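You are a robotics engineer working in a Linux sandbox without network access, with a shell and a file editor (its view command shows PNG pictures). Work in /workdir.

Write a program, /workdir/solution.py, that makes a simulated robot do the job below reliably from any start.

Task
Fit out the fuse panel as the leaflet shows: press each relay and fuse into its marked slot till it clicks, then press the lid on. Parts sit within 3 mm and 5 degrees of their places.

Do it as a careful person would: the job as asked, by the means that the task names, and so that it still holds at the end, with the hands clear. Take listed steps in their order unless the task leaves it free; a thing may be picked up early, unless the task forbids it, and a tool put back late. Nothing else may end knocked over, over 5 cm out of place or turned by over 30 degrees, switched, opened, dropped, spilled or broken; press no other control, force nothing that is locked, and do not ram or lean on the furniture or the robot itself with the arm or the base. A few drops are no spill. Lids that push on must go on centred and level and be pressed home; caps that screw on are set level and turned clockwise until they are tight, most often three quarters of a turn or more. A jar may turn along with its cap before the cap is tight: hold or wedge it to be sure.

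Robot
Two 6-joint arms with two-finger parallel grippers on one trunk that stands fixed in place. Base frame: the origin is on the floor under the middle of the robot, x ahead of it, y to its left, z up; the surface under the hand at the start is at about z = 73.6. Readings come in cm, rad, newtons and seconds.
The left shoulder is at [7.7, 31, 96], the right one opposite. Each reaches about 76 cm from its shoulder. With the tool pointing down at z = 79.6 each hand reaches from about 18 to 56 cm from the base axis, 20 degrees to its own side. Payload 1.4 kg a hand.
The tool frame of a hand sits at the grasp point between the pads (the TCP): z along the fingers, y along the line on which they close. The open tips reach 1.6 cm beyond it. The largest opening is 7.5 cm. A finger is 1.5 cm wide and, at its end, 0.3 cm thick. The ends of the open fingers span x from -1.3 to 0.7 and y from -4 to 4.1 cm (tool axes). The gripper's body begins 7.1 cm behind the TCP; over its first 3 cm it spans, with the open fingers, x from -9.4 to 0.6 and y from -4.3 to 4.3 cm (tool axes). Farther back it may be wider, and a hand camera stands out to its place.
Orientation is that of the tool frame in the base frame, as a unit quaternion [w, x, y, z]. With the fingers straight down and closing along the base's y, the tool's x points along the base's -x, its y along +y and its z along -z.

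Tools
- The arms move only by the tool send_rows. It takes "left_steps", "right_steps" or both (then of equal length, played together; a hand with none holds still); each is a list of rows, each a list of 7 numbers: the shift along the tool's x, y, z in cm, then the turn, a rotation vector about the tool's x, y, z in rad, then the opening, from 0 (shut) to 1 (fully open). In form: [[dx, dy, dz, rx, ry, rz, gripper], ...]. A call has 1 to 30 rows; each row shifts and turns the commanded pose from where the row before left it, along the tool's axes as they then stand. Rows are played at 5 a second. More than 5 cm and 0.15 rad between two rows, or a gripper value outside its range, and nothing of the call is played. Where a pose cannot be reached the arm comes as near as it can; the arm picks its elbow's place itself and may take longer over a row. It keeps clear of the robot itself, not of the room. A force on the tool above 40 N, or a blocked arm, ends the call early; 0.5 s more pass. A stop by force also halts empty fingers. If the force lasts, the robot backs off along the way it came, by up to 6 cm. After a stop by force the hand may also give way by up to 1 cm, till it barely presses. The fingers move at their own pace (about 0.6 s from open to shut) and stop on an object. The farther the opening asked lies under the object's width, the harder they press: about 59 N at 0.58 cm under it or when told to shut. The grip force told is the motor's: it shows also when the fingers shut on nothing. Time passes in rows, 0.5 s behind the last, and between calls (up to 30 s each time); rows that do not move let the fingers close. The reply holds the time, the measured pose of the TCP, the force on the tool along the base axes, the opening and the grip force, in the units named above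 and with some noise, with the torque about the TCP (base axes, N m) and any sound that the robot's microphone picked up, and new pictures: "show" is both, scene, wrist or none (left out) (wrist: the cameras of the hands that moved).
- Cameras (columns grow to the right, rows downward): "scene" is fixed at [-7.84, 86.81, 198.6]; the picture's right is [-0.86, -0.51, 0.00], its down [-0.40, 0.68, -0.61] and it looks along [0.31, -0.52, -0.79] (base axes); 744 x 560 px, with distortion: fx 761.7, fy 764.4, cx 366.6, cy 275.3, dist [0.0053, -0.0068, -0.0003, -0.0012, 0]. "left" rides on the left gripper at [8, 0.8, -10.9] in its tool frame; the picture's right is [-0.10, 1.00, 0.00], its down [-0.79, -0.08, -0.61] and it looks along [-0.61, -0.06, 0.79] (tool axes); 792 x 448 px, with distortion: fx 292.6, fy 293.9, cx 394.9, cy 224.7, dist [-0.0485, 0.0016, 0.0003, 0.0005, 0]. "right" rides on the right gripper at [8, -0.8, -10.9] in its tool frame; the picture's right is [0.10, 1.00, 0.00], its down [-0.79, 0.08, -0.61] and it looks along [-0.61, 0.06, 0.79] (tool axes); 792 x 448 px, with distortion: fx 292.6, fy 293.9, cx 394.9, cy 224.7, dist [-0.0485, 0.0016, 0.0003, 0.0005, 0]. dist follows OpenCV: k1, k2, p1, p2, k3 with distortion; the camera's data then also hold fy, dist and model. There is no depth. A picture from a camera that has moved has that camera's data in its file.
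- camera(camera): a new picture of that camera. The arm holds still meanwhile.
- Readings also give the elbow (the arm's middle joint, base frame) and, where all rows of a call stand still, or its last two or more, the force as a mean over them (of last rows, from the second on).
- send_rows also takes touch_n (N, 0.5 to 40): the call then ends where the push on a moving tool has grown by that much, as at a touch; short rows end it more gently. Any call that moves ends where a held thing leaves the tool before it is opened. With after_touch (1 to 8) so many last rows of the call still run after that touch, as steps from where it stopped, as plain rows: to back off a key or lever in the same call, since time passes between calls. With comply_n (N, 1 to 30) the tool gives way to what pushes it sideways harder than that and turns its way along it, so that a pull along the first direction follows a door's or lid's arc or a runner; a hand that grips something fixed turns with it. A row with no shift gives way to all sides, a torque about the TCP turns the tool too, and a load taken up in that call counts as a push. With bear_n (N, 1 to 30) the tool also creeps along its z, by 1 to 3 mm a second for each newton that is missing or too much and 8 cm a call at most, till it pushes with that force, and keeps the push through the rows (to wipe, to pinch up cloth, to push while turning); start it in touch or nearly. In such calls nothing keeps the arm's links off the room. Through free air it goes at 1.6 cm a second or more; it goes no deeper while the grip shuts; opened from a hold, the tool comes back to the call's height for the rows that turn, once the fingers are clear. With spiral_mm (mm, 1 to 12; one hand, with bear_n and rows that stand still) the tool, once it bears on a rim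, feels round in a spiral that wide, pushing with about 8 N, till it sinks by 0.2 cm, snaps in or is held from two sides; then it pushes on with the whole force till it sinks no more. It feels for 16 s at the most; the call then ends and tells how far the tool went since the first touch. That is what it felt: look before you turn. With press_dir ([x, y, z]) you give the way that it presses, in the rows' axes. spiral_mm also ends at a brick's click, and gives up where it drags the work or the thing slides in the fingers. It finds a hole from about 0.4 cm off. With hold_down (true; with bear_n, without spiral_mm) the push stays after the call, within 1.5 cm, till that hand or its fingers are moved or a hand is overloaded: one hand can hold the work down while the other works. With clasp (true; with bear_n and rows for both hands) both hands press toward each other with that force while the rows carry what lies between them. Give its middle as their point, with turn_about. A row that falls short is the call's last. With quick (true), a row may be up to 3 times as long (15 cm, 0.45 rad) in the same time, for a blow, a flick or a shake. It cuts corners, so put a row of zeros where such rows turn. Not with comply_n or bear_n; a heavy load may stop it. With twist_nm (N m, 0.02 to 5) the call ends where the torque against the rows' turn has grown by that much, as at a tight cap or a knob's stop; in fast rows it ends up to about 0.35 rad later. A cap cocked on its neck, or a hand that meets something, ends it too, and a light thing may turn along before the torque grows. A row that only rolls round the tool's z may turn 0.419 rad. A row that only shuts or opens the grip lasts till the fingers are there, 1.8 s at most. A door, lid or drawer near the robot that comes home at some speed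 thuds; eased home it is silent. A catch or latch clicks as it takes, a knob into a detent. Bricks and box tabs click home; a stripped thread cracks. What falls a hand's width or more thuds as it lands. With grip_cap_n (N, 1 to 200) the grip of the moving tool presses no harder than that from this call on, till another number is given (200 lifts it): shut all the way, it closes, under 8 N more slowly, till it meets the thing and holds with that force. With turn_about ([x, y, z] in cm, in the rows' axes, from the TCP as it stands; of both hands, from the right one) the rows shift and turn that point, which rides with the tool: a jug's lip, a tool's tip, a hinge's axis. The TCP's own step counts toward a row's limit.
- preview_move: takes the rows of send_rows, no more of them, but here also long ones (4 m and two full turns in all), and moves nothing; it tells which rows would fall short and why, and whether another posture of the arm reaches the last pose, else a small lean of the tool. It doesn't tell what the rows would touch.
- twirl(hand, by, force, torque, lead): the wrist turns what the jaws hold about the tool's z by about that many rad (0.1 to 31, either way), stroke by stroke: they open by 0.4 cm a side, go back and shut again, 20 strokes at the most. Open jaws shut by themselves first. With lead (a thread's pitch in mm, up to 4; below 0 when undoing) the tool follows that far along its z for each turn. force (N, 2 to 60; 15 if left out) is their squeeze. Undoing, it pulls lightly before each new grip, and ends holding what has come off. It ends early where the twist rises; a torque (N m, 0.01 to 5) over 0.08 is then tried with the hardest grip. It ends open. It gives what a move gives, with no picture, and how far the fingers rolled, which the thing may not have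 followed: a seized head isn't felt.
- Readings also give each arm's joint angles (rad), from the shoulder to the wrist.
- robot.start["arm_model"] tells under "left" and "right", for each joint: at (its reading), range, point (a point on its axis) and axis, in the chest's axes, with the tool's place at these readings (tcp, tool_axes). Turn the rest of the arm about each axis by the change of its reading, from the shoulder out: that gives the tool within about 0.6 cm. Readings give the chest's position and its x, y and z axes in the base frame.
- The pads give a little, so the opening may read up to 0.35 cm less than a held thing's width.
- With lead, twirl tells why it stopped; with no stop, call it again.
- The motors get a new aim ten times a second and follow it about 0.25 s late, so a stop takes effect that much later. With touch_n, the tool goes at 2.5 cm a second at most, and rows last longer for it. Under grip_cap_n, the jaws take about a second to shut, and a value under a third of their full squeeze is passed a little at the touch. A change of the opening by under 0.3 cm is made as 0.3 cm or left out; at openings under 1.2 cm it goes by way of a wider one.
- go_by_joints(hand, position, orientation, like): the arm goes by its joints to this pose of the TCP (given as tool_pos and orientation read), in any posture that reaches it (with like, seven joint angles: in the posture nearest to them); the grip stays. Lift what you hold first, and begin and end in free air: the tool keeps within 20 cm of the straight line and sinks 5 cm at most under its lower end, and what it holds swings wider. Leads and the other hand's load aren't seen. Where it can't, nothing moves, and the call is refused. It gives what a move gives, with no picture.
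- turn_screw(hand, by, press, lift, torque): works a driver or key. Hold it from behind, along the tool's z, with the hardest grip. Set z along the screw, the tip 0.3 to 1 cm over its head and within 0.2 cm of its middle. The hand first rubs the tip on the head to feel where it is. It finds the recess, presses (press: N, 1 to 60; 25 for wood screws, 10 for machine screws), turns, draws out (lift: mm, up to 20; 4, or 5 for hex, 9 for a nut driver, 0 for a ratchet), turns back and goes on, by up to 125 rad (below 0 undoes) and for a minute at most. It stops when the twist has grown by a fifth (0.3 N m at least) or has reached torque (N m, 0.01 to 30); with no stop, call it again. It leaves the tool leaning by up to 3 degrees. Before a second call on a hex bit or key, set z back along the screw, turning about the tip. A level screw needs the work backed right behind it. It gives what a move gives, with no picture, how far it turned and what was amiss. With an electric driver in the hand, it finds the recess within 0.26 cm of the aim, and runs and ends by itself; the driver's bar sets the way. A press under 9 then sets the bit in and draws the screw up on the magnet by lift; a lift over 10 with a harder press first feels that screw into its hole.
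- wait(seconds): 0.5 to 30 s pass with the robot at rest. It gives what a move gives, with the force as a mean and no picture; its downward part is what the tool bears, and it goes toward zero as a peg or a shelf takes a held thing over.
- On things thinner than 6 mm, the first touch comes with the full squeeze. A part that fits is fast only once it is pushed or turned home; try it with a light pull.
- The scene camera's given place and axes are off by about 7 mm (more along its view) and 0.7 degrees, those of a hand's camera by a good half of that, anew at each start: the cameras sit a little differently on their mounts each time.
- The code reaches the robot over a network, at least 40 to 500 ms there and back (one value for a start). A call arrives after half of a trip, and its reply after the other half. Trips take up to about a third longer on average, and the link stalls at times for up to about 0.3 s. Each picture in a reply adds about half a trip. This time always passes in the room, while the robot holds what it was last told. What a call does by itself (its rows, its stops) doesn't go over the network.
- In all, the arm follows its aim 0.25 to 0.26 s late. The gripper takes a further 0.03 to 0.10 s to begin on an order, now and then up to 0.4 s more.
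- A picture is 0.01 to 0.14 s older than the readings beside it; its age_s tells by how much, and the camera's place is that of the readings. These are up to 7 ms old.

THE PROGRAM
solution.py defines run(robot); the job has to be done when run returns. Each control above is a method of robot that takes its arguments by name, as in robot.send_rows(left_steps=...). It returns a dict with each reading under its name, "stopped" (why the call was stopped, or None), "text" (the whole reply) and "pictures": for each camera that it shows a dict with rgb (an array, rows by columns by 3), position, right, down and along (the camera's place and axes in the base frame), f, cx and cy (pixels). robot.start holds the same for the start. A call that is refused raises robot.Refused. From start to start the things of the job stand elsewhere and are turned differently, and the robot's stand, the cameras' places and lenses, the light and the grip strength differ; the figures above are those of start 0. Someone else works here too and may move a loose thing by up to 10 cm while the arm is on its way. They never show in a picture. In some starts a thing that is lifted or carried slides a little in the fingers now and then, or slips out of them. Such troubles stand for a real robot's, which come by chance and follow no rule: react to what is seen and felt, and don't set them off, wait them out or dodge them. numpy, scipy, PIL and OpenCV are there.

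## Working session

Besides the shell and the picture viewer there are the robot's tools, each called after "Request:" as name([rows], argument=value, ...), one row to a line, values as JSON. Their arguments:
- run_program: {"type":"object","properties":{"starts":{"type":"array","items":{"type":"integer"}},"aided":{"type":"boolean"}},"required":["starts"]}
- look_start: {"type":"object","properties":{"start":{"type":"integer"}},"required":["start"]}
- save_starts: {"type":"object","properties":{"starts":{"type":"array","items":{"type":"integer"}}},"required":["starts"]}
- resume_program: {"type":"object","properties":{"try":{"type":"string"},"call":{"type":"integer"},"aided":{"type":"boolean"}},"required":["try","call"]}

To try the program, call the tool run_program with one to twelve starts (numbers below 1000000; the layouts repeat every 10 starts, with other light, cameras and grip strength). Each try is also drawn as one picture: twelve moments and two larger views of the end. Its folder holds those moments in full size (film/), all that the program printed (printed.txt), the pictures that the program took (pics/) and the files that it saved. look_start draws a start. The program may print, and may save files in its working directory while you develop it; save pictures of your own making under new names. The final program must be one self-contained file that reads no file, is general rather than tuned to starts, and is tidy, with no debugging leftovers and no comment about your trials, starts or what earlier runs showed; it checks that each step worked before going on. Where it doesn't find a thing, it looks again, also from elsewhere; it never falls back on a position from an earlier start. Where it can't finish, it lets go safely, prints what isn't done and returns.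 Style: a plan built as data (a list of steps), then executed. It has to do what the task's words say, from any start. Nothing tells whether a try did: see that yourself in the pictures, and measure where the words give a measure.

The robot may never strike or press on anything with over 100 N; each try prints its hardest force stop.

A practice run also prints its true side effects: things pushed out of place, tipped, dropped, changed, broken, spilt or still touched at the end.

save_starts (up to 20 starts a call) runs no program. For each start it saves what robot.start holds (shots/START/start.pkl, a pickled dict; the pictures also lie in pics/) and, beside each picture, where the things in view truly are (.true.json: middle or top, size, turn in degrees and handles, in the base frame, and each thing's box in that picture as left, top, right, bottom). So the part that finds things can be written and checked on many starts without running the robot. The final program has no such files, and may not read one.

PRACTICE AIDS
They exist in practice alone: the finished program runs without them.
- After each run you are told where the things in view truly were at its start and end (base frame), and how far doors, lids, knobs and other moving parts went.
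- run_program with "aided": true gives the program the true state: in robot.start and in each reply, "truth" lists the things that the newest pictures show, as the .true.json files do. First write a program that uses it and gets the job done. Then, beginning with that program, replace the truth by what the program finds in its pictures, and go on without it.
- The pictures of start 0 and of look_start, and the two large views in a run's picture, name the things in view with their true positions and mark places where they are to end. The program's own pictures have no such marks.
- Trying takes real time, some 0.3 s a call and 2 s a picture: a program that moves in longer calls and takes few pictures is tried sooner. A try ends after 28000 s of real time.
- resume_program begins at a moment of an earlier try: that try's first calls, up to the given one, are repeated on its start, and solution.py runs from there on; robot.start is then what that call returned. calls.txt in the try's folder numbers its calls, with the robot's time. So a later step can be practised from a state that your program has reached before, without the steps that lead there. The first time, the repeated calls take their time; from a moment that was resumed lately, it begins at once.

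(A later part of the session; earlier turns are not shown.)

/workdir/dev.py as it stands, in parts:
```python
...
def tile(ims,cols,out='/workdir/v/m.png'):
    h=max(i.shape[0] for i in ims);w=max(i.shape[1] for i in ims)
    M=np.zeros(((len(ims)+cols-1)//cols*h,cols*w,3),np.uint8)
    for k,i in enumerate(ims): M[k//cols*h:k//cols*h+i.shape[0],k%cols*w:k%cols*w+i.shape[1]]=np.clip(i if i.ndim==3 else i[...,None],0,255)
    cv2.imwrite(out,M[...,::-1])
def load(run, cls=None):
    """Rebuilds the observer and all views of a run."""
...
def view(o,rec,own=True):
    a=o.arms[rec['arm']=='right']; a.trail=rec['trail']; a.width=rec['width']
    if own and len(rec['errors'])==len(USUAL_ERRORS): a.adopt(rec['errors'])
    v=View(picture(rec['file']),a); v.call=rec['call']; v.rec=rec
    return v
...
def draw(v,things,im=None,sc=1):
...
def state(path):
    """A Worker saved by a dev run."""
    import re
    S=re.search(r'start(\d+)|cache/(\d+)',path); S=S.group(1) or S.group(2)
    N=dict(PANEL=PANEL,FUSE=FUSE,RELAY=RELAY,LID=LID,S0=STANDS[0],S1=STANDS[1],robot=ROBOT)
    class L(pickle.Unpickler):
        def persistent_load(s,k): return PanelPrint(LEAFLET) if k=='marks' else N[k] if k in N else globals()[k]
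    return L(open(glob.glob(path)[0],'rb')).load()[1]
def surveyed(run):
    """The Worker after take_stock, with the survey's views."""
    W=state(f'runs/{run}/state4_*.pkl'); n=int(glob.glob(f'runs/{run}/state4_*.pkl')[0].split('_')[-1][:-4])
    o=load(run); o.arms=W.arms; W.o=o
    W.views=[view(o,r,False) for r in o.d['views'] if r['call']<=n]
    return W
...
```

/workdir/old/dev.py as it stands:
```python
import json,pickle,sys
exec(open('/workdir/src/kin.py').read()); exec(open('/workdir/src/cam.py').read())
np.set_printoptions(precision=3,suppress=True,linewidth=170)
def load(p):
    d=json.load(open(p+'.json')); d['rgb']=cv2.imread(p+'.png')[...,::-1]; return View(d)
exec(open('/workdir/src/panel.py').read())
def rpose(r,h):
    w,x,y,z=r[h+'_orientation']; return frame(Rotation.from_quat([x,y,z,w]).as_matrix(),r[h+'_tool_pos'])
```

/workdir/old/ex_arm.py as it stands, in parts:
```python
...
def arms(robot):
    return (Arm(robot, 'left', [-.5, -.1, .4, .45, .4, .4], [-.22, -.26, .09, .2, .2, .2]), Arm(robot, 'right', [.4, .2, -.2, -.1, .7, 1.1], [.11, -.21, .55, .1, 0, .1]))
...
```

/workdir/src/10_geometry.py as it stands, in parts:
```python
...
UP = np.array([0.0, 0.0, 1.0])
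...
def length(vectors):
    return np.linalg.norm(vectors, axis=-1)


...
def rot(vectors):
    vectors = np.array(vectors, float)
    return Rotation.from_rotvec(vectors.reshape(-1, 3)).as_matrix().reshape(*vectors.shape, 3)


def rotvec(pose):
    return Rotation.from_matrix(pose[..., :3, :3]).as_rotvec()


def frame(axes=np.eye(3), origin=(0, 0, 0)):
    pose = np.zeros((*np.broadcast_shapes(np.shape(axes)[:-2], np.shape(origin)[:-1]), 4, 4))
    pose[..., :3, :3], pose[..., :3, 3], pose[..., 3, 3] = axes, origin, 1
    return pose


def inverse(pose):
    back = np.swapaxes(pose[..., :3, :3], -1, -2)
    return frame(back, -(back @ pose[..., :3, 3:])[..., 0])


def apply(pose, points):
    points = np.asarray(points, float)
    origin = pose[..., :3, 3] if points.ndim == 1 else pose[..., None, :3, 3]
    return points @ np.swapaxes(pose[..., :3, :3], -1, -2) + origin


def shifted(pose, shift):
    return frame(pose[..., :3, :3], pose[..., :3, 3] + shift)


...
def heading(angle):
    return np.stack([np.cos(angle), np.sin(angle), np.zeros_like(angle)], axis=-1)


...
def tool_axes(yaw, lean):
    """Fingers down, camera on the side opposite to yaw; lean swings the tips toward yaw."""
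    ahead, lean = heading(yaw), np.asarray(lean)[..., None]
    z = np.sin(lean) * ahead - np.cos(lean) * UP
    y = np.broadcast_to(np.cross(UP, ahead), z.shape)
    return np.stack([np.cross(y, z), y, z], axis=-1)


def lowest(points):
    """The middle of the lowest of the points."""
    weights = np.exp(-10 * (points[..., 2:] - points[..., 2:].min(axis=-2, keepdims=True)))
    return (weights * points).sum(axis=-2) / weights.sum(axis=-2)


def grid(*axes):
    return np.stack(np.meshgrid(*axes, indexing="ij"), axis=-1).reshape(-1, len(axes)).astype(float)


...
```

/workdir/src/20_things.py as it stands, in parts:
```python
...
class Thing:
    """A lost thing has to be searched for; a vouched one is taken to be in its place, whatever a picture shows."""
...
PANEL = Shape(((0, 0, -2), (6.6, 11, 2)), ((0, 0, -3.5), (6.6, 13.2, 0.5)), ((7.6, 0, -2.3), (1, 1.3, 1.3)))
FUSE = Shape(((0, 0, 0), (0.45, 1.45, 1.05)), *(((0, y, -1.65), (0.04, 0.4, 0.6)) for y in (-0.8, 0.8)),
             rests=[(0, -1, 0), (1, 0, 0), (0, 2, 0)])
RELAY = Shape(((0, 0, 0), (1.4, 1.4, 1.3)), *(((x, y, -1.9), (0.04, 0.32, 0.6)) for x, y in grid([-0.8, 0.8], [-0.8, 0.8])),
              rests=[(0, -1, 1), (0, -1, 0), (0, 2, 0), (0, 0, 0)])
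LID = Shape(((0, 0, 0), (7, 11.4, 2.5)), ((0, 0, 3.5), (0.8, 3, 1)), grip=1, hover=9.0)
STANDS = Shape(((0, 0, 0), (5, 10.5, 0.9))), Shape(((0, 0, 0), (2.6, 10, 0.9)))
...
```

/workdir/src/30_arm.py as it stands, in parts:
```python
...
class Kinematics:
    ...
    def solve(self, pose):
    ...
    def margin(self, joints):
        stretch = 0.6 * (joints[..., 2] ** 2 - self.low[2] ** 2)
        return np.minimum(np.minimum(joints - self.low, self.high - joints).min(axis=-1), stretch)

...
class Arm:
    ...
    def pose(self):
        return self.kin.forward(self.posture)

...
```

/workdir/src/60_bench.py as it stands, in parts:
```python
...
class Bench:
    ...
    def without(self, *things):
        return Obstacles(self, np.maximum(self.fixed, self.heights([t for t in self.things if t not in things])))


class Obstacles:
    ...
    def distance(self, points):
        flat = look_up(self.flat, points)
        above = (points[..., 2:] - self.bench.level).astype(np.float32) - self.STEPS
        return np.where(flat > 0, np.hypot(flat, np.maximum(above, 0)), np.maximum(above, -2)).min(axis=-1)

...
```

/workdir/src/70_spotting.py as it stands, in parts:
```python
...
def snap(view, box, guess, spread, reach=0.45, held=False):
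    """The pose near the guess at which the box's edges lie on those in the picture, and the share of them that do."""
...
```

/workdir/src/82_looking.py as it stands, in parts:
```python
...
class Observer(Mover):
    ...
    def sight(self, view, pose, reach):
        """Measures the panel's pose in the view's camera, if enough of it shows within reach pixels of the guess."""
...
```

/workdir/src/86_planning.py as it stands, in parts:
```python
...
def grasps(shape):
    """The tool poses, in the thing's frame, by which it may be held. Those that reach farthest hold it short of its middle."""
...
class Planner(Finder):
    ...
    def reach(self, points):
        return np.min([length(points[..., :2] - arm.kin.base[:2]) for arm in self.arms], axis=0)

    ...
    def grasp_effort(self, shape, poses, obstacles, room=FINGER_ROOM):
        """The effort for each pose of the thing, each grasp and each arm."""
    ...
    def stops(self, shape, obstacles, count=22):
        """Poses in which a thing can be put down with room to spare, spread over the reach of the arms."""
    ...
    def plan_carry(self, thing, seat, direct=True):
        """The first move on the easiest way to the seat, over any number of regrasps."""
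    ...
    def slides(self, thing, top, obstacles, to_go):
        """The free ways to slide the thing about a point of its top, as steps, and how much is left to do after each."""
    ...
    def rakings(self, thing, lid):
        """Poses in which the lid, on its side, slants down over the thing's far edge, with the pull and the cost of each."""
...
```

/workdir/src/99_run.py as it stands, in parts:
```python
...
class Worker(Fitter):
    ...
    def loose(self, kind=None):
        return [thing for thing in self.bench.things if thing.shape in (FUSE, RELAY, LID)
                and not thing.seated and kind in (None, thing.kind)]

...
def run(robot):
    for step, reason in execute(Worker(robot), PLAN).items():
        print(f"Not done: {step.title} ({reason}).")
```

```bash
cd /workdir && cat > /tmp/a.py <<'E'
from dev import *
np.set_printoptions(precision=3)
o=load('028_start22'); a=o.arms[0]
for c,n,cmd,q in o.d['moves']:
    if 500<=c<=507: print(c,cmd[-1],q-cmd[-1],o.d['calls'][c-1][1]['left_wrist_force'],o.d['calls'][c-1][1]['left_tool_pos'])
for r in o.d['views']:
    if r['call'] in (41,61,315,468,501,512,534):
        v=view(o,r); _,guess,spread,reach,held,pose,share=r['snaps'][0]
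        p,s=snap(v,FUSE.body,pose,np.array([1,1,1,.2,.2,.2]),.4); p,s=snap(v,FUSE.body,p,np.array([1,1,1,.2,.2,.2]),.3)
        print(r['call'],v.joints[2],(p-guess)[:3,3],np.degrees(rotvec(p@inverse(guess))),s)
        if r['call']==501:
            SH=[PANEL,FUSE,RELAY,LID,*STANDS]; tile([draw(v,[Thing(k,SH[s],p) for k,s,p,_ in r['things']],sc=1.5)],1)
E
python3 - < /tmp/a.py
```

```text
500 [-0.995 -0.142  1.535  1.653  0.008  0.015] [ 0.007 -0.001  0.001 -0.008 -0.01   0.004] [0.1, 0.5, -1.9] [15.72, 48.59, 102.01]
501 [ 0.057  1.279  0.368  0.848 -0.145  0.189] [ 0.003  0.005 -0.023  0.017 -0.001 -0.001] [14.3, 0.9, -0.8] [69.51, 32.19, 80.21]
503 [ 0.044  1.381  0.317  0.795 -0.161  0.207] [ 0.002 -0.001 -0.011  0.014  0.008 -0.006] [-3.5, 0.1, -0.4] [70.02, 31.25, 76.4]
504 [ 0.049  1.404  0.338  0.763 -0.161  0.205] [-0.001 -0.019 -0.007  0.011  0.007 -0.003] [-6.9, -0.4, 5.2] [70.03, 31.34, 75.55]
505 [ 0.05   1.404  0.336  0.763 -0.161  0.201] [ 0.    -0.013 -0.018  0.019  0.005 -0.   ] [-8.6, 0.1, 3.7] [70.06, 31.49, 75.55]
506 [ 0.05   1.404  0.338  0.763 -0.161  0.202] [ 0.001 -0.013 -0.019  0.011  0.005 -0.001] [13.3, 1.3, 1.4] [70.22, 31.51, 75.62]
507 [ 0.05   1.404  0.338  0.763 -0.161  0.202] [ 0.    -0.012 -0.019  0.012  0.005 -0.001] [2.6, 1.4, 3.1] [70.17, 31.48, 75.53]
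41 1.0221354668265978 [-0.175  0.037 -0.064] [ 0.708 -0.852  0.289] 0.6759259259259259
61 0.6387004129030828 [-0.724 -0.048  0.542] [-0.171 -0.101 -0.111] 0.7638888888888888
315 0.3896209681218364 [-0.92  -0.228  0.607] [-2.927  1.083 -0.562] 0.8472222222222222
468 0.6012748559420058 [-0.388 -0.293  0.359] [ 1.465 -0.539  1.801] 0.8194444444444444
501 0.34529040514592846 [-0.98  -0.208  0.899] [-0.225 -2.724  0.569] 0.7777777777777778
512 0.34115362703810137 [-1.056 -0.311  0.887] [-0.271 -2.85  -0.301] 0.7777777777777778
534 0.8444719799801614 [-0.158  0.063  0.142] [ 0.061 -1.988 -1.092] 0.6666666666666666
```

View /workdir/v/m.png

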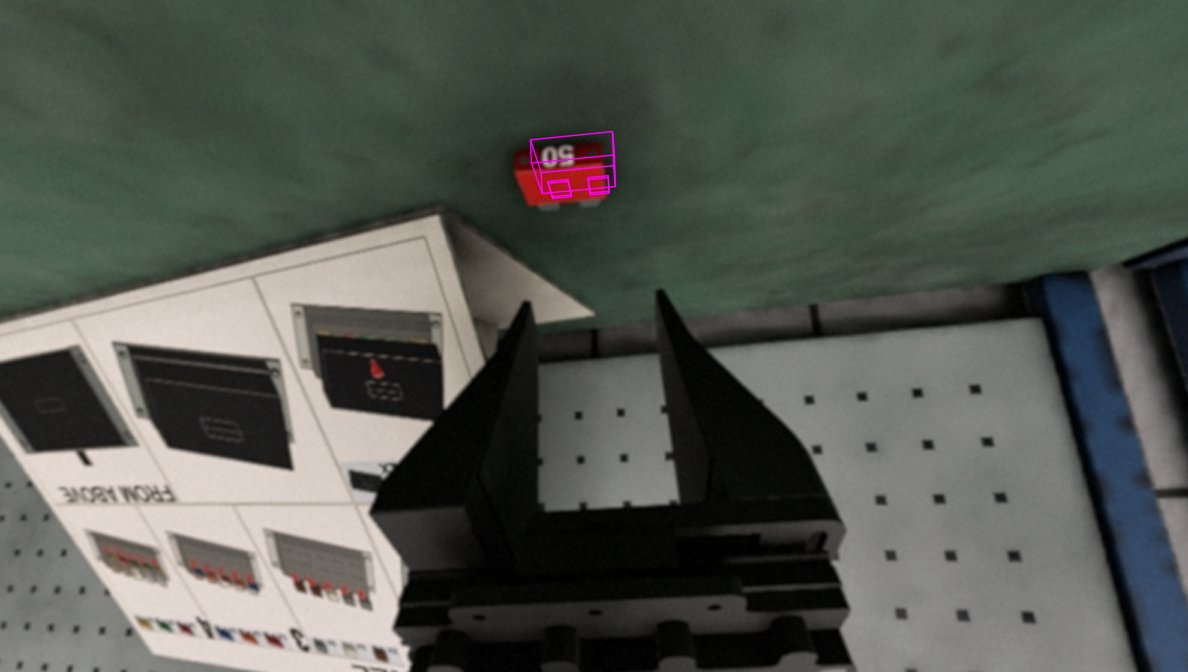

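```bash
cd /workdir && cat > /tmp/a.py <<'E'
from dev import *
from multiprocessing import Pool
cv2.setNumThreads(1)
def f(run):
    W=surveyed(run); out=[]
    for a in W.arms:
        rows=[]
        for v in W.views:
            if v.arm is a and v.joints[2]<.8 and W.sight(v,W.panel.pose,25): rows.append([v.joints[2],v.joints[0],*(v.pose@v.sighting[0]-W.panel.pose)[:3,3],*np.degrees(rotvec(v.pose@v.sighting[0]@inverse(W.panel.pose)))])
        out.append(f'{run} {a.name} {a.errors[:6].round(3)} n={len(rows)} '+' '.join(f'{r[0]:.2f}:{length(r[2:5]):.2f}' for r in sorted(rows)[:6]))
        if run.endswith('2') and a.name=='left': out.append(str(np.array(sorted(rows))))
    return '\n'.join(out)
with Pool(2) as p: print('\n'.join(p.map(f,[f'020_start{s}' for s in (2,12,0,1,3,4,5,15)],1)))
E
python3 - < /tmp/a.py
```

```text
020_start2 left [-0.05  0.    0.01 -0.09  0.01 -0.05] n=1 0.60:0.20
[[ 0.6  -0.55 -0.16 -0.03  0.12 -0.01 -0.13 -0.04]]
020_start2 right [-0.04  0.01 -0.    0.05 -0.03  0.  ] n=2 0.53:0.07 0.79:0.04
020_start12 left [-0.05 -0.01  0.01 -0.09  0.01 -0.06] n=3 0.59:0.75 0.71:0.07 0.80:0.03
[[ 0.59 -0.29 -0.57 -0.17  0.45  0.11 -0.32 -0.19]
 [ 0.71 -0.55  0.01  0.04  0.06 -0.04  0.04 -0.01]
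 [ 0.8  -0.43  0.02  0.01  0.02 -0.06 -0.01  0.02]]
020_start12 right [-0.04  0.02 -0.    0.04 -0.03 -0.  ] n=1 0.67:0.21
020_start0 left [ 0.01  0.01 -0.01  0.02 -0.   -0.01] n=3 0.58:0.04 0.64:0.08 0.68:0.06
020_start0 right [ 0.01  0.01 -0.   -0.   -0.    0.02] n=2 0.62:0.04 0.79:0.07
020_start1 left [ 0.    0.   -0.01  0.04 -0.01  0.01] n=5 0.62:0.08 0.72:0.10 0.75:0.05 0.76:0.03 0.76:0.04
020_start1 right [ 0.01  0.01  0.01  0.02 -0.02 -0.  ] n=2 0.63:0.01 0.69:0.04
020_start3 left [-0.03  0.   -0.01 -0.05 -0.01 -0.02] n=2 0.62:0.07 0.66:0.09
020_start3 right [-0.03  0.   -0.01  0.02 -0.02 -0.03] n=2 0.54:0.07 0.66:0.05
020_start4 left [ 0.01  0.01  0.    0.02 -0.02  0.02] n=0 
020_start4 right [ 0.01 -0.01  0.01 -0.01  0.01  0.01] n=5 0.55:0.04 0.59:0.04 0.73:0.09 0.73:0.02 0.79:0.03
020_start5 left [-0.01  0.02 -0.01 -0.04 -0.02 -0.05] n=2 0.56:0.04 0.72:0.04
020_start5 right [-0.02  0.   -0.   -0.01 -0.    0.04] n=2 0.55:0.06 0.66:0.00
020_start15 left [-0.01  0.01 -0.01 -0.04 -0.02 -0.04] n=1 0.58:0.09
020_start15 right [-0.02 -0.   -0.   -0.01 -0.    0.03] n=0 
```

```bash
cd /workdir && cat > /tmp/a.py <<'E'
from dev import *
W=state('cache/1.pkl'); lid=W.loose('lid')[0]
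for kind in ('50 A','30 A'):
  t=max(W.loose(kind),key=lambda t:W.reach(t.place)); print(t.place,[length((t.place-a.kin.base)[:2]) for a in W.arms],[ (a.kin.base,a.errors[:6]) for a in W.arms][1])
  ob=W.bench.without(t,lid)
  for slant in (.1,.15,.25,.4):
    for beyond in (0,.4,1.4):
        yaw,side=grid(np.arange(-1,1.2,.05),[-1,1]).T
        turned = frame(tool_axes(yaw, np.pi / 2 - slant+0*yaw) @ rot(np.outer(side * np.pi / 2, UP)) @ tool_axes(np.pi / 2, np.pi / 2).T)
        corners = apply(t.pose, t.shape.corners[0]) - t.place
        edge = ((heading(yaw) @ corners.T).max(axis=1) + beyond)[:, None] * heading(yaw)
        edge[:, 2] = corners[:, 2].max() - beyond * np.tan(slant)
        poses = shifted(turned, t.place + edge - lowest(apply(turned, LID.corners[0])))
        cl=ob.distance(apply(poses,LID.points)).min(1)>.3
        e=W.grasp_effort(LID,poses,ob,0); m=W.arms[1].kin.margin(W.arms[1].kin.solve(poses[:,None]@grasps(LID)))
        print(kind,slant,beyond,'margin',m.max().round(3),'yaws',yaw[np.isfinite(e.min((1,2)))&cl][[0,-1]] if (np.isfinite(e.min((1,2)))&cl).any() else None,np.flatnonzero(np.isfinite(e.min((0,2)))))
sl,after=W.slides(t,t.place,W.bench.without(t),0); k=np.isfinite(after)&(sl[-1,:,0,1]==0); print(sl[-1,k,:2,3].tolist().__len__())
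P,pl,c=W.rakings(t,lid); print(c.min(),pl[c.argmin()],W.plan_carry(lid,P[c.argmin()]).cost,len(W.stops(LID,W.bench.without(lid))))
print(np.argwhere(np.isfinite(W.grasp_effort(LID,lid.pose[None],W.bench.without(lid))[0])).T)
E
python3 - < /tmp/a.py
```

```text
[89.61 -4.67 75.77] [np.float64(90.53519393716941), np.float64(87.36913451212651)] (array([  5.99, -29.99,  96.  ]), array([ 0.01,  0.01,  0.01,  0.02, -0.02, -0.  ]))
50 A 0.1 0 margin 0.124 yaws [-0.5  -0.05] [25 26 27]
50 A 0.1 0.4 margin 0.092 yaws [-0.45 -0.1 ] [25 26 27]
50 A 0.1 1.4 margin 0.014 yaws None []
50 A 0.15 0 margin 0.106 yaws [-0.45  1.05] [25 26 27]
50 A 0.15 0.4 margin 0.075 yaws [-0.45  1.05] [25 26 27]
50 A 0.15 1.4 margin -0.022 yaws None []
50 A 0.25 0 margin 0.038 yaws [-0.4   0.95] [26]
50 A 0.25 0.4 margin 0.006 yaws None []
50 A 0.25 1.4 margin -0.161 yaws None []
50 A 0.4 0 margin -0.161 yaws None []
50 A 0.4 0.4 margin -0.161 yaws None []
50 A 0.4 1.4 margin -0.161 yaws None []
[80.93 -5.49 75.77] [np.float64(82.92913583055646), np.float64(78.84401056613322)] (array([  5.99, -29.99,  96.  ]), array([ 0.01,  0.01,  0.01,  0.02, -0.02, -0.  ]))
30 A 0.1 0 margin 0.594 yaws [-1.  0.] [17 18 19 20 21 22 23 24 25 26 27 42 43 44 45 46 47 48]
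30 A 0.1 0.4 margin 0.577 yaws None [17 18 19 20 21 22 23 24 25 26 27 42 43 44 45 46 47 48]
30 A 0.1 1.4 margin 0.59 yaws None [17 18 19 20 21 22 23 24 25 26 27 42 43 44 45 46 47 48]
30 A 0.15 0 margin 0.622 yaws [-1.  0.] [17 18 19 20 21 22 23 24 25 26 27 42 43 44 45 46 47 48]
30 A 0.15 0.4 margin 0.629 yaws None [17 18 19 20 21 22 23 24 25 26 27 42 43 44 45 46 47 48]
30 A 0.15 1.4 margin 0.626 yaws None [17 18 19 20 21 22 23 24 25 26 27 42 43 44 45 46 47 48]
30 A 0.25 0 margin 0.697 yaws [-1.    1.15] [17 18 19 20 21 22 23 24 25 26 27 42 43 44 45 46 47 48]
30 A 0.25 0.4 margin 0.696 yaws [0.8  1.15] [17 18 19 20 21 22 23 24 25 26 27 42 43 44 45 46 47 48]
30 A 0.25 1.4 margin 0.653 yaws None [17 18 19 20 21 22 23 24 25 26 27 42 43 44 45 46 47]
30 A 0.4 0 margin 0.631 yaws [-1.    1.15] [17 18 19 20 21 22 23 24 25 26 27 42 43 44 45 46 47]
30 A 0.4 0.4 margin 0.605 yaws [0.75 1.15] [17 18 19 20 21 22 23 24 25 26 27 42 43 44 45 46 47]
30 A 0.4 1.4 margin 0.539 yaws [0.3  1.15] [17 18 19 20 21 22 23 24 25 26 27 42 43 44 45 46 47]
36
42.59700123848957 [0. 1. 0.] inf 246
[[ 3  4  5  6  7  8  9 10 11 12 14 15 16 17 18 42 45 46 47 48 49 50 51 52 53 54]
 [ 1  1  1  1  1  1  1  1  1  1  1  1  1  1  1  1  1  1  1  1  1  1  1  1  1  1]]
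```

```bash
cd /workdir && wc -l src/* && cat src/86_planning.py
```

```text
   118 src/10_geometry.py
    76 src/20_things.py
   268 src/30_arm.py
    74 src/40_views.py
   153 src/50_panel.py
   135 src/60_bench.py
   156 src/70_spotting.py
    86 src/80_moving.py
   186 src/82_looking.py
   147 src/84_finding.py
   250 src/86_planning.py
   151 src/90_handling.py
   115 src/94_fitting.py
   193 src/99_run.py
   120 src/zz_dev.py
  2228 total
# ---------------------------------------------------------------- planning

FINGER_ROOM = 1.4
SLOT_ROOM = 0.9
LID_STROKE = 3.0  # So short that the fingertips stay on the lid even if it does not follow them.
TIP_CORNERS = np.array([[0.7, 0, 1.6], [-0.8, 0, 1.6]])
HALF_TURNS = level_pose(np.array([0, np.pi]))


def grasps(shape):
    """The tool poses, in the thing's frame, by which it may be held. Those that reach farthest hold it short of its middle."""
    pitches = np.radians([12, 24, 34, 42, 48, 53, 57, 61, 64, 68, 78, 90, 102, 115, 124, 130, 137])
    pitches = [*-pitches[:3], 0, *pitches[:10]] if shape is LID else [*-pitches, 0, *pitches]
    yaw, pitch = grid(np.arange(0, 4, 2 if shape is FUSE else 1) * np.pi / 2, pitches).T
    axes = tool_axes(yaw, pitch)
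    if shape is FUSE:
        tips = heading(yaw) * (np.sign(pitch) * (0.4 - 0.75 * np.abs(np.cos(pitch))))[:, None]
        return frame(axes, tips - axes @ TIP_CORNERS.mean(axis=0))
    short = np.interp(np.abs(pitch), np.radians([53, 64, 78]), [0, 0.6, 0])[:, None] * shape.grip[1] * [1, 1, 0]
    return frame(axes, shape.grip[0] - axes[..., 2] * (short + [1, 1, 1.4 if shape is LID else 1]))


def grip_width(shape, grasp=frame()):
    return 2 * shape.grip[1] @ np.abs(grasp[:3, 1])


def finger_room(thing):
    return SLOT_ROOM if thing.seated else FINGER_ROOM


@dataclass
class Move:
    """The arm takes the thing by that tool pose in its frame, and brings it to the goal pose.

    Used as a rake, the thing goes on from there by the pull, and draws the part along.
    """

    cost: float
    action: str = ""
    thing: Thing = None
    arm: Arm = None
    grasp: np.ndarray = None
    goal: np.ndarray = None
    part: Thing = None
    pull: np.ndarray = None


class Planner(Finder):
    """Chooses how to take a thing, and where to put it down on its way."""

    def __init__(self, robot):
        super().__init__(robot)
        self.failed = {arm: [] for arm in self.arms}

    def reach(self, points):
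        return np.min([length(points[..., :2] - arm.kin.base[:2]) for arm in self.arms], axis=0)

    def effort(self, tools, obstacles, opening, hover):
        """How awkward the tool poses are for each arm (last axis); infinite where they cannot be taken."""
        costs = np.full((len(tools), 2), np.inf)
        for side, arm in enumerate(self.arms):
            postures = arm.kin.solve(self.bench.over(tools[:, None], np.array([0, hover])))
            margins, other = arm.kin.margin(postures).min(axis=1), self.partner_balls(arm)
            reached = np.flatnonzero(margins > 0.016)
            for first in range(0, len(reached), 500):
                some = reached[first:first + 500]
                centres, radii = arm.balls(postures[some, 0], opening)
                above = (centres[..., 2] - radii - 0.5 * (radii > 1.5)).min(axis=1) > self.bench.level - 0.1
                room = obstacles.clearance(arm, postures[some], opening, other).min(axis=1)
                cost = 0.08 / margins[some] + 0.3 / np.maximum(room + 0.25, 0.01) + 6 * np.maximum(tools[some, 2, 2] + 0.6, 0)
                cost += sum(2 * np.exp(-length(postures[some, 0] - bad) ** 2 / 0.05) for bad in self.failed[arm])
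                costs[some, side] = np.where(above & (room > -0.1), cost, np.inf)
        return costs

    def grasp_effort(self, shape, poses, obstacles, room=FINGER_ROOM):
        """The effort for each pose of the thing, each grasp and each arm."""
        holds = grasps(shape)
        up = poses[:, None, 2:3, :3] @ holds[:, :3, :3]
        level = (np.abs(up[..., 0, 1]) < 0.1) & (up[..., 0, 2] < -0.4) & (up[..., 0, 0] < 0.7)
        pose, grasp = np.nonzero(level | (shape is LID) & (np.abs(up[..., 0, 1]) > 0.7))
        costs = np.full((len(poses), len(holds), 2), np.inf, np.float32)
        costs[pose, grasp] = self.effort(poses[pose] @ holds[grasp], obstacles, grip_width(shape) + room, shape.hover)
        return costs

    def stops(self, shape, obstacles, count=22):
        """Poses in which a thing can be put down with room to spare, spread over the reach of the arms."""
        radius = length(shape.points).max()
        spots = grid(np.arange(-10, 70, 2), np.arange(-90, 90, 2), [self.bench.level])
        free = np.minimum(obstacles.flat[..., 0], self.bench.inland - 4 * (shape is not LID))
        room = look_up(free, spots) - min(radius, 8)
        spots, room = (values[(room > 2) & (self.reach(spots) < 51 + radius)] for values in (spots, room))
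        chosen, apart = [], np.full(len(spots), 99.0)
        for _ in range(min(count, len(spots))):
            chosen.append(np.argmax(apart * np.minimum(room, 6)))
            apart = np.minimum(apart, length(spots - spots[chosen[-1]]))
        spot, turn, rest = grid(range(len(chosen)), range(16), range(1 if shape is FUSE else len(shape.rests))).astype(int).T
        poses = level_pose((turn + spot / count) * np.pi / 8, spots[chosen][spot]) @ shape.rests[rest]
        return poses[look_up(free, apply(poses, shape.points)).min(axis=-1) > 1.5]

    def may_be_tilted(self, thing, obstacles):
        points = apply(thing.pose, thing.shape.points)
        return look_up(obstacles.flat, points)[:, 0].min() < 0.3 or points[:, 2].min() > self.bench.level + 0.5

    def blocker(self, shape, seat):
        """A loose part that has to go, to make room for the hand at the seat."""
        parts = [None, *(thing for thing in self.bench.things if thing.small and not thing.seated)]
        for count, part in enumerate(parts, 1):
            if np.isfinite(self.grasp_effort(shape, seat[None], self.bench.without(*parts[:count]), 0.3).min()):
                return part
        return None

    def outlook(self, thing, seat, obstacles, regrasps=True):
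        """The goals for the held thing, the two seats first, and the effort to go by each goal, grasp and arm."""
        shape, seats = thing.shape, seat @ HALF_TURNS
        fitting = 2 * self.grasp_effort(shape, seats, obstacles, 0.3)
        if not regrasps:
            return seats, fitting
        stops, to_go = self.stops(shape, obstacles), fitting.min(axis=0)
        handling = self.grasp_effort(shape, stops, obstacles)
        detour = 1.5 + 0.004 * (length(stops[:, :3, 3] - thing.place) + length((stops - seat)[:, :3, 3]))
        for _ in range(4):
            by_stop = handling + ((handling + to_go).min(axis=(1, 2)) + detour)[:, None, None]
            to_go = np.minimum(to_go, by_stop.min(axis=0, initial=np.inf))
        return np.concatenate([seats, stops]), np.concatenate([fitting, by_stop])

    def plan_carry(self, thing, seat, direct=True):
        """The first move on the easiest way to the seat, over any number of regrasps."""
        obstacles = self.bench.without(thing)
        taking = self.grasp_effort(thing.shape, thing.pose[None], obstacles, finger_room(thing))[0]
        if np.isinf(taking.min()):
            return Move(np.inf)
        tilted = self.may_be_tilted(thing, obstacles) and not thing.seated
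        for regrasps in (False, True):
            goals, efforts = self.outlook(thing, seat, obstacles, regrasps)
            totals = taking + efforts + 3 * (tilted & (goals[:, 2, :3] @ thing.pose[2, :3] < 0.9))[:, None, None]
            totals[:2] += 9 * tilted if direct else np.inf
            if totals.min() < 2.5:
                break
        goal, grasp, side = np.unravel_index(totals.argmin(), totals.shape)
        return Move(totals.min(), "fit" if goal < 2 else "carry", thing, self.arms[side], grasps(thing.shape)[grasp], goals[goal])

    def plan_put_down(self, arm):
        """Where the held thing is best put: back in its place, or else near it."""
        thing, obstacles = arm.load, self.bench.without(arm.load)
        stops = np.concatenate([thing.pose[None], self.stops(thing.shape, obstacles)])
        costs = self.effort(stops @ inverse(arm.hold), obstacles, arm.width + FINGER_ROOM, 3)[:, self.arms.index(arm)]
        costs[0] += 9 * self.may_be_tilted(thing, obstacles)
        costs += 0.02 * length(difference(thing.pose, stops) * [1, 1, 1, 10, 10, 10])
        return Move(costs.min(), "put_down", thing, arm, inverse(arm.hold), stops[costs.argmin()])

    def plan_push(self, thing):
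        """How a thing that stands in its seat is best taken, from as nearly above as can be, to be pushed home."""
        holds = grasps(thing.shape)
        costs = self.grasp_effort(thing.shape, thing.pose[None], self.bench.without(thing), finger_room(thing))[0]
        costs = costs + 3 * (1 + holds[:, 2, 2:3])
        grasp, side = np.unravel_index(costs.argmin(), costs.shape)
        return Move(costs.min(), "push", thing, self.arms[side], holds[grasp], thing.pose)

    def way_home(self, obstacles):
        """A chart of how far a thing has to be dragged, round the others, to be within easy reach."""
        points = MAP_ORIGIN + 2 * CELL * np.stack(np.meshgrid(*(np.arange(size // 2) for size in MAP_SIZE)), axis=-1)
        reach, room, inland = self.reach(points), obstacles.flat[::2, ::2, 0], self.bench.inland[::2, ::2]
        toll = (0.5 + 1.5 * (room < 2) + 6 * (room < 1.2) + 9 * (inland == 0) + np.clip(reach - 66, 0, 9) / 6).astype(np.float32)
        way = np.where((reach < 50) & (room > 4) & (inland > 12), 0, 999).astype(np.float32)
        for step in range(120):
            kernel = cv2.getStructuringElement(cv2.MORPH_CROSS if step % 2 else cv2.MORPH_RECT, (3, 3))
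            way = np.minimum(way, cv2.erode(way, kernel) + toll * (1 if step % 2 else 1.4))
        return cv2.resize(way, MAP_SIZE)

    def touches(self, thing, arm):
        """Tool poses in which the fingertips rest on the thing's top, and that place."""
        inset = np.maximum(thing.shape.half - 2.5, 0)
        top = apply(thing.pose, np.clip(apply(inverse(thing.pose), arm.kin.base), -inset, inset))
        top[2] = apply(thing.pose, thing.shape.corners[0])[:, 2].max()
        yaws = np.arange(0, 2 * np.pi, 0.13)
        yaw, lean, roll = np.vstack([grid(yaws, np.arange(-0.55, 0.7, 0.1), [0]),
                                     grid(yaws, np.arange(0.5, 1.15, 0.1), [-1.2, 1.2])]).T
        axes = tool_axes(yaw, lean) @ rot(np.outer(roll, UP))
        tips, outward = lowest(apply(frame(axes), TIP_CORNERS)), unit((top - arm.kin.base) * [1, 1, 0])
        return frame(axes, top - tips + 0.3 * np.abs(axes[:, 2, 1:2]) * UP + 0.15 * outward), top

    def slides(self, thing, top, obstacles, to_go):
        """The free ways to slide the thing about a point of its top, as steps, and how much is left to do after each."""
        turns = [0] if thing.shape is LID else [0, -0.45, 0.45, -0.9, 0.9]
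        distance, direction, turn = grid([1, 2.5, 4.5, 7, 10, 14], np.arange(24) * np.pi / 12, turns).T
        shares = np.linspace(0, 1, 13)[:, None]
        slides = level_pose(shares * turn, top + (shares * distance)[..., None] * heading(direction)) @ frame(origin=-top)
        room = look_up(np.minimum(obstacles.flat[..., 0], self.bench.inland), apply(slides @ thing.pose, thing.shape.points))
        crowding = np.maximum(0.5 - room, 0).sum(axis=-1)
        free = crowding.max(axis=0) <= crowding[0] + 0.5
        slides, ends, way = slides[:, free], slides[-1, free] @ thing.pose, self.way_home(obstacles)
        gain = look_up(way, thing.place) - look_up(way, ends[:, :3, 3])
        after = (2 * self.grasp_effort(thing.shape, ends, obstacles) + 0.3 * to_go).min(axis=(1, 2))
        after = np.minimum(after, np.where(gain > 1, 9, np.inf))
        return slides, after - 0.1 * np.minimum(gain, 30) + (0.03 * distance + np.abs(turn))[free]

    def plan_drag(self, thing, seat):
        """The fingertips bear on the thing behind its middle, so that it does not tip, and slide it nearer."""
        obstacles, best = self.bench.without(thing), Move(np.inf)
        to_go = self.outlook(thing, seat, obstacles)[1].min(axis=0)
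        for side, arm in enumerate(self.arms):
            tools, top = self.touches(thing, arm)
            tools = tools[np.isfinite(self.effort(raised(tools, 0.4), self.bench.without(), 0.9, 3)[:, side])]
            if not len(tools) or np.isinf(to_go.min()):
                continue
            slides, after = self.slides(thing, top, obstacles, to_go - to_go.min())
            pulls = unit(apply(slides[-1], top) - top)
            behind = 0.5 * pulls * np.minimum(1 / np.abs(pulls @ thing.pose[:3, :3] / thing.shape.half).max(axis=1, keepdims=True), 1.6)
            behind *= 1.35 if thing.shape is RELAY else 1
            starting = self.effort(tools, obstacles, 0.9, 3)[:, side] + np.abs(tools[:, 2, 1]) + self.random.uniform(0, 1, len(tools))
            for tool in tools[np.argsort(starting)[:25]]:
                usable = np.flatnonzero(np.isfinite(after) & ((slides[-1, :, 0, 1] == 0) | (abs(tool[2, 1]) < 0.1)))
                usable = usable[np.argsort(after[usable])[:60]]
                ways = slides[::6, usable] @ shifted(tool, -behind[usable])
                efforts = self.effort(ways.reshape(-1, 4, 4), obstacles, 0.9, 3)[:, side].reshape(3, -1)
                costs = 5 + to_go.min() + abs(tool[2, 1]) + after[usable] + 2 * efforts.mean(axis=0)
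                if costs.min(initial=np.inf) < best.cost:
                    goals = slides[:, usable[costs.argmin()]] @ thing.pose
                    goals = goals[thing.small | (length(goals[:, :3, 3] - thing.place) < LID_STROKE)]
                    best = Move(costs.min(), "drag", thing, arm, inverse(thing.pose) @ ways[0, costs.argmin()], goals[-1])
        return best

    def plan_topple(self, thing):
        """A fuse that stands on edge is laid flat by a stroke of the fingertips across its top."""
        moves = []
        for (side, arm), way in product(enumerate(self.arms), np.outer([-2, 2], thing.pose[:3, 0])):
            tools = shifted(self.touches(thing, arm)[0], -way - 0.8 * UP)
            costs = self.effort(tools, self.bench.without(), 0.9, 3) + self.effort(shifted(tools, 1.7 * way), self.bench.without(thing), 0.9, 3)
            costs = costs[:, side] + np.abs(tools[:, 2, 1]) + np.abs(tools[:, :3, 0] @ way)
            moves.append(Move(costs.min(), "topple", thing, arm, inverse(thing.pose) @ tools[costs.argmin()], shifted(thing.pose, 1.7 * way)))
        return min(moves, key=lambda move: move.cost)

    def rakings(self, thing, lid):
        """Poses in which the lid, on its side, slants down over the thing's far edge, with the pull and the cost of each."""
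        slides, after = self.slides(thing, thing.place, self.bench.without(thing), 0)
        straight = np.flatnonzero(np.isfinite(after) & (slides[-1, :, 0, 1] == 0))
        slide, skew, slant, side, beyond = grid(straight, [-0.2, 0, 0.2], [0.25, 0.4, 0.6], [-1, 1], [0.4, 1.4]).T
        pulls = slides[-1, slide.astype(int), :3, 3]
        costs = after[slide.astype(int)] + 0.3 * np.maximum(self.reach(thing.place + pulls), 66) + np.abs(skew) - 3 * beyond
        yaw = np.arctan2(-pulls[:, 1], -pulls[:, 0]) + skew
        turned = frame(tool_axes(yaw, np.pi / 2 - slant) @ rot(np.outer(side * np.pi / 2, UP)) @ tool_axes(np.pi / 2, np.pi / 2).T)
        corners = apply(thing.pose, thing.shape.corners[0]) - thing.place
        edge = ((heading(yaw) @ corners.T).max(axis=1) + beyond)[:, None] * heading(yaw)
        edge[:, 2] = corners[:, 2].max() - beyond * np.tan(slant)
        poses = shifted(turned, thing.place + edge - lowest(apply(turned, LID.corners[0])))
        ways, obstacles = shifted(poses, np.linspace(0, pulls, 6)), self.bench.without(thing, lid)
        clear = obstacles.distance(apply(ways, LID.points)).min(axis=(0, 2)) > 0.3
        efforts = sum(self.grasp_effort(LID, ways[end, clear], obstacles, 0) for end in (0, -1))
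        efforts += np.minimum(self.grasp_effort(LID, lid.pose @ HALF_TURNS, self.bench.without(lid)).min(axis=0), 3)
        return poses[clear], pulls[clear], costs[clear] + efforts.min(axis=(1, 2))
```

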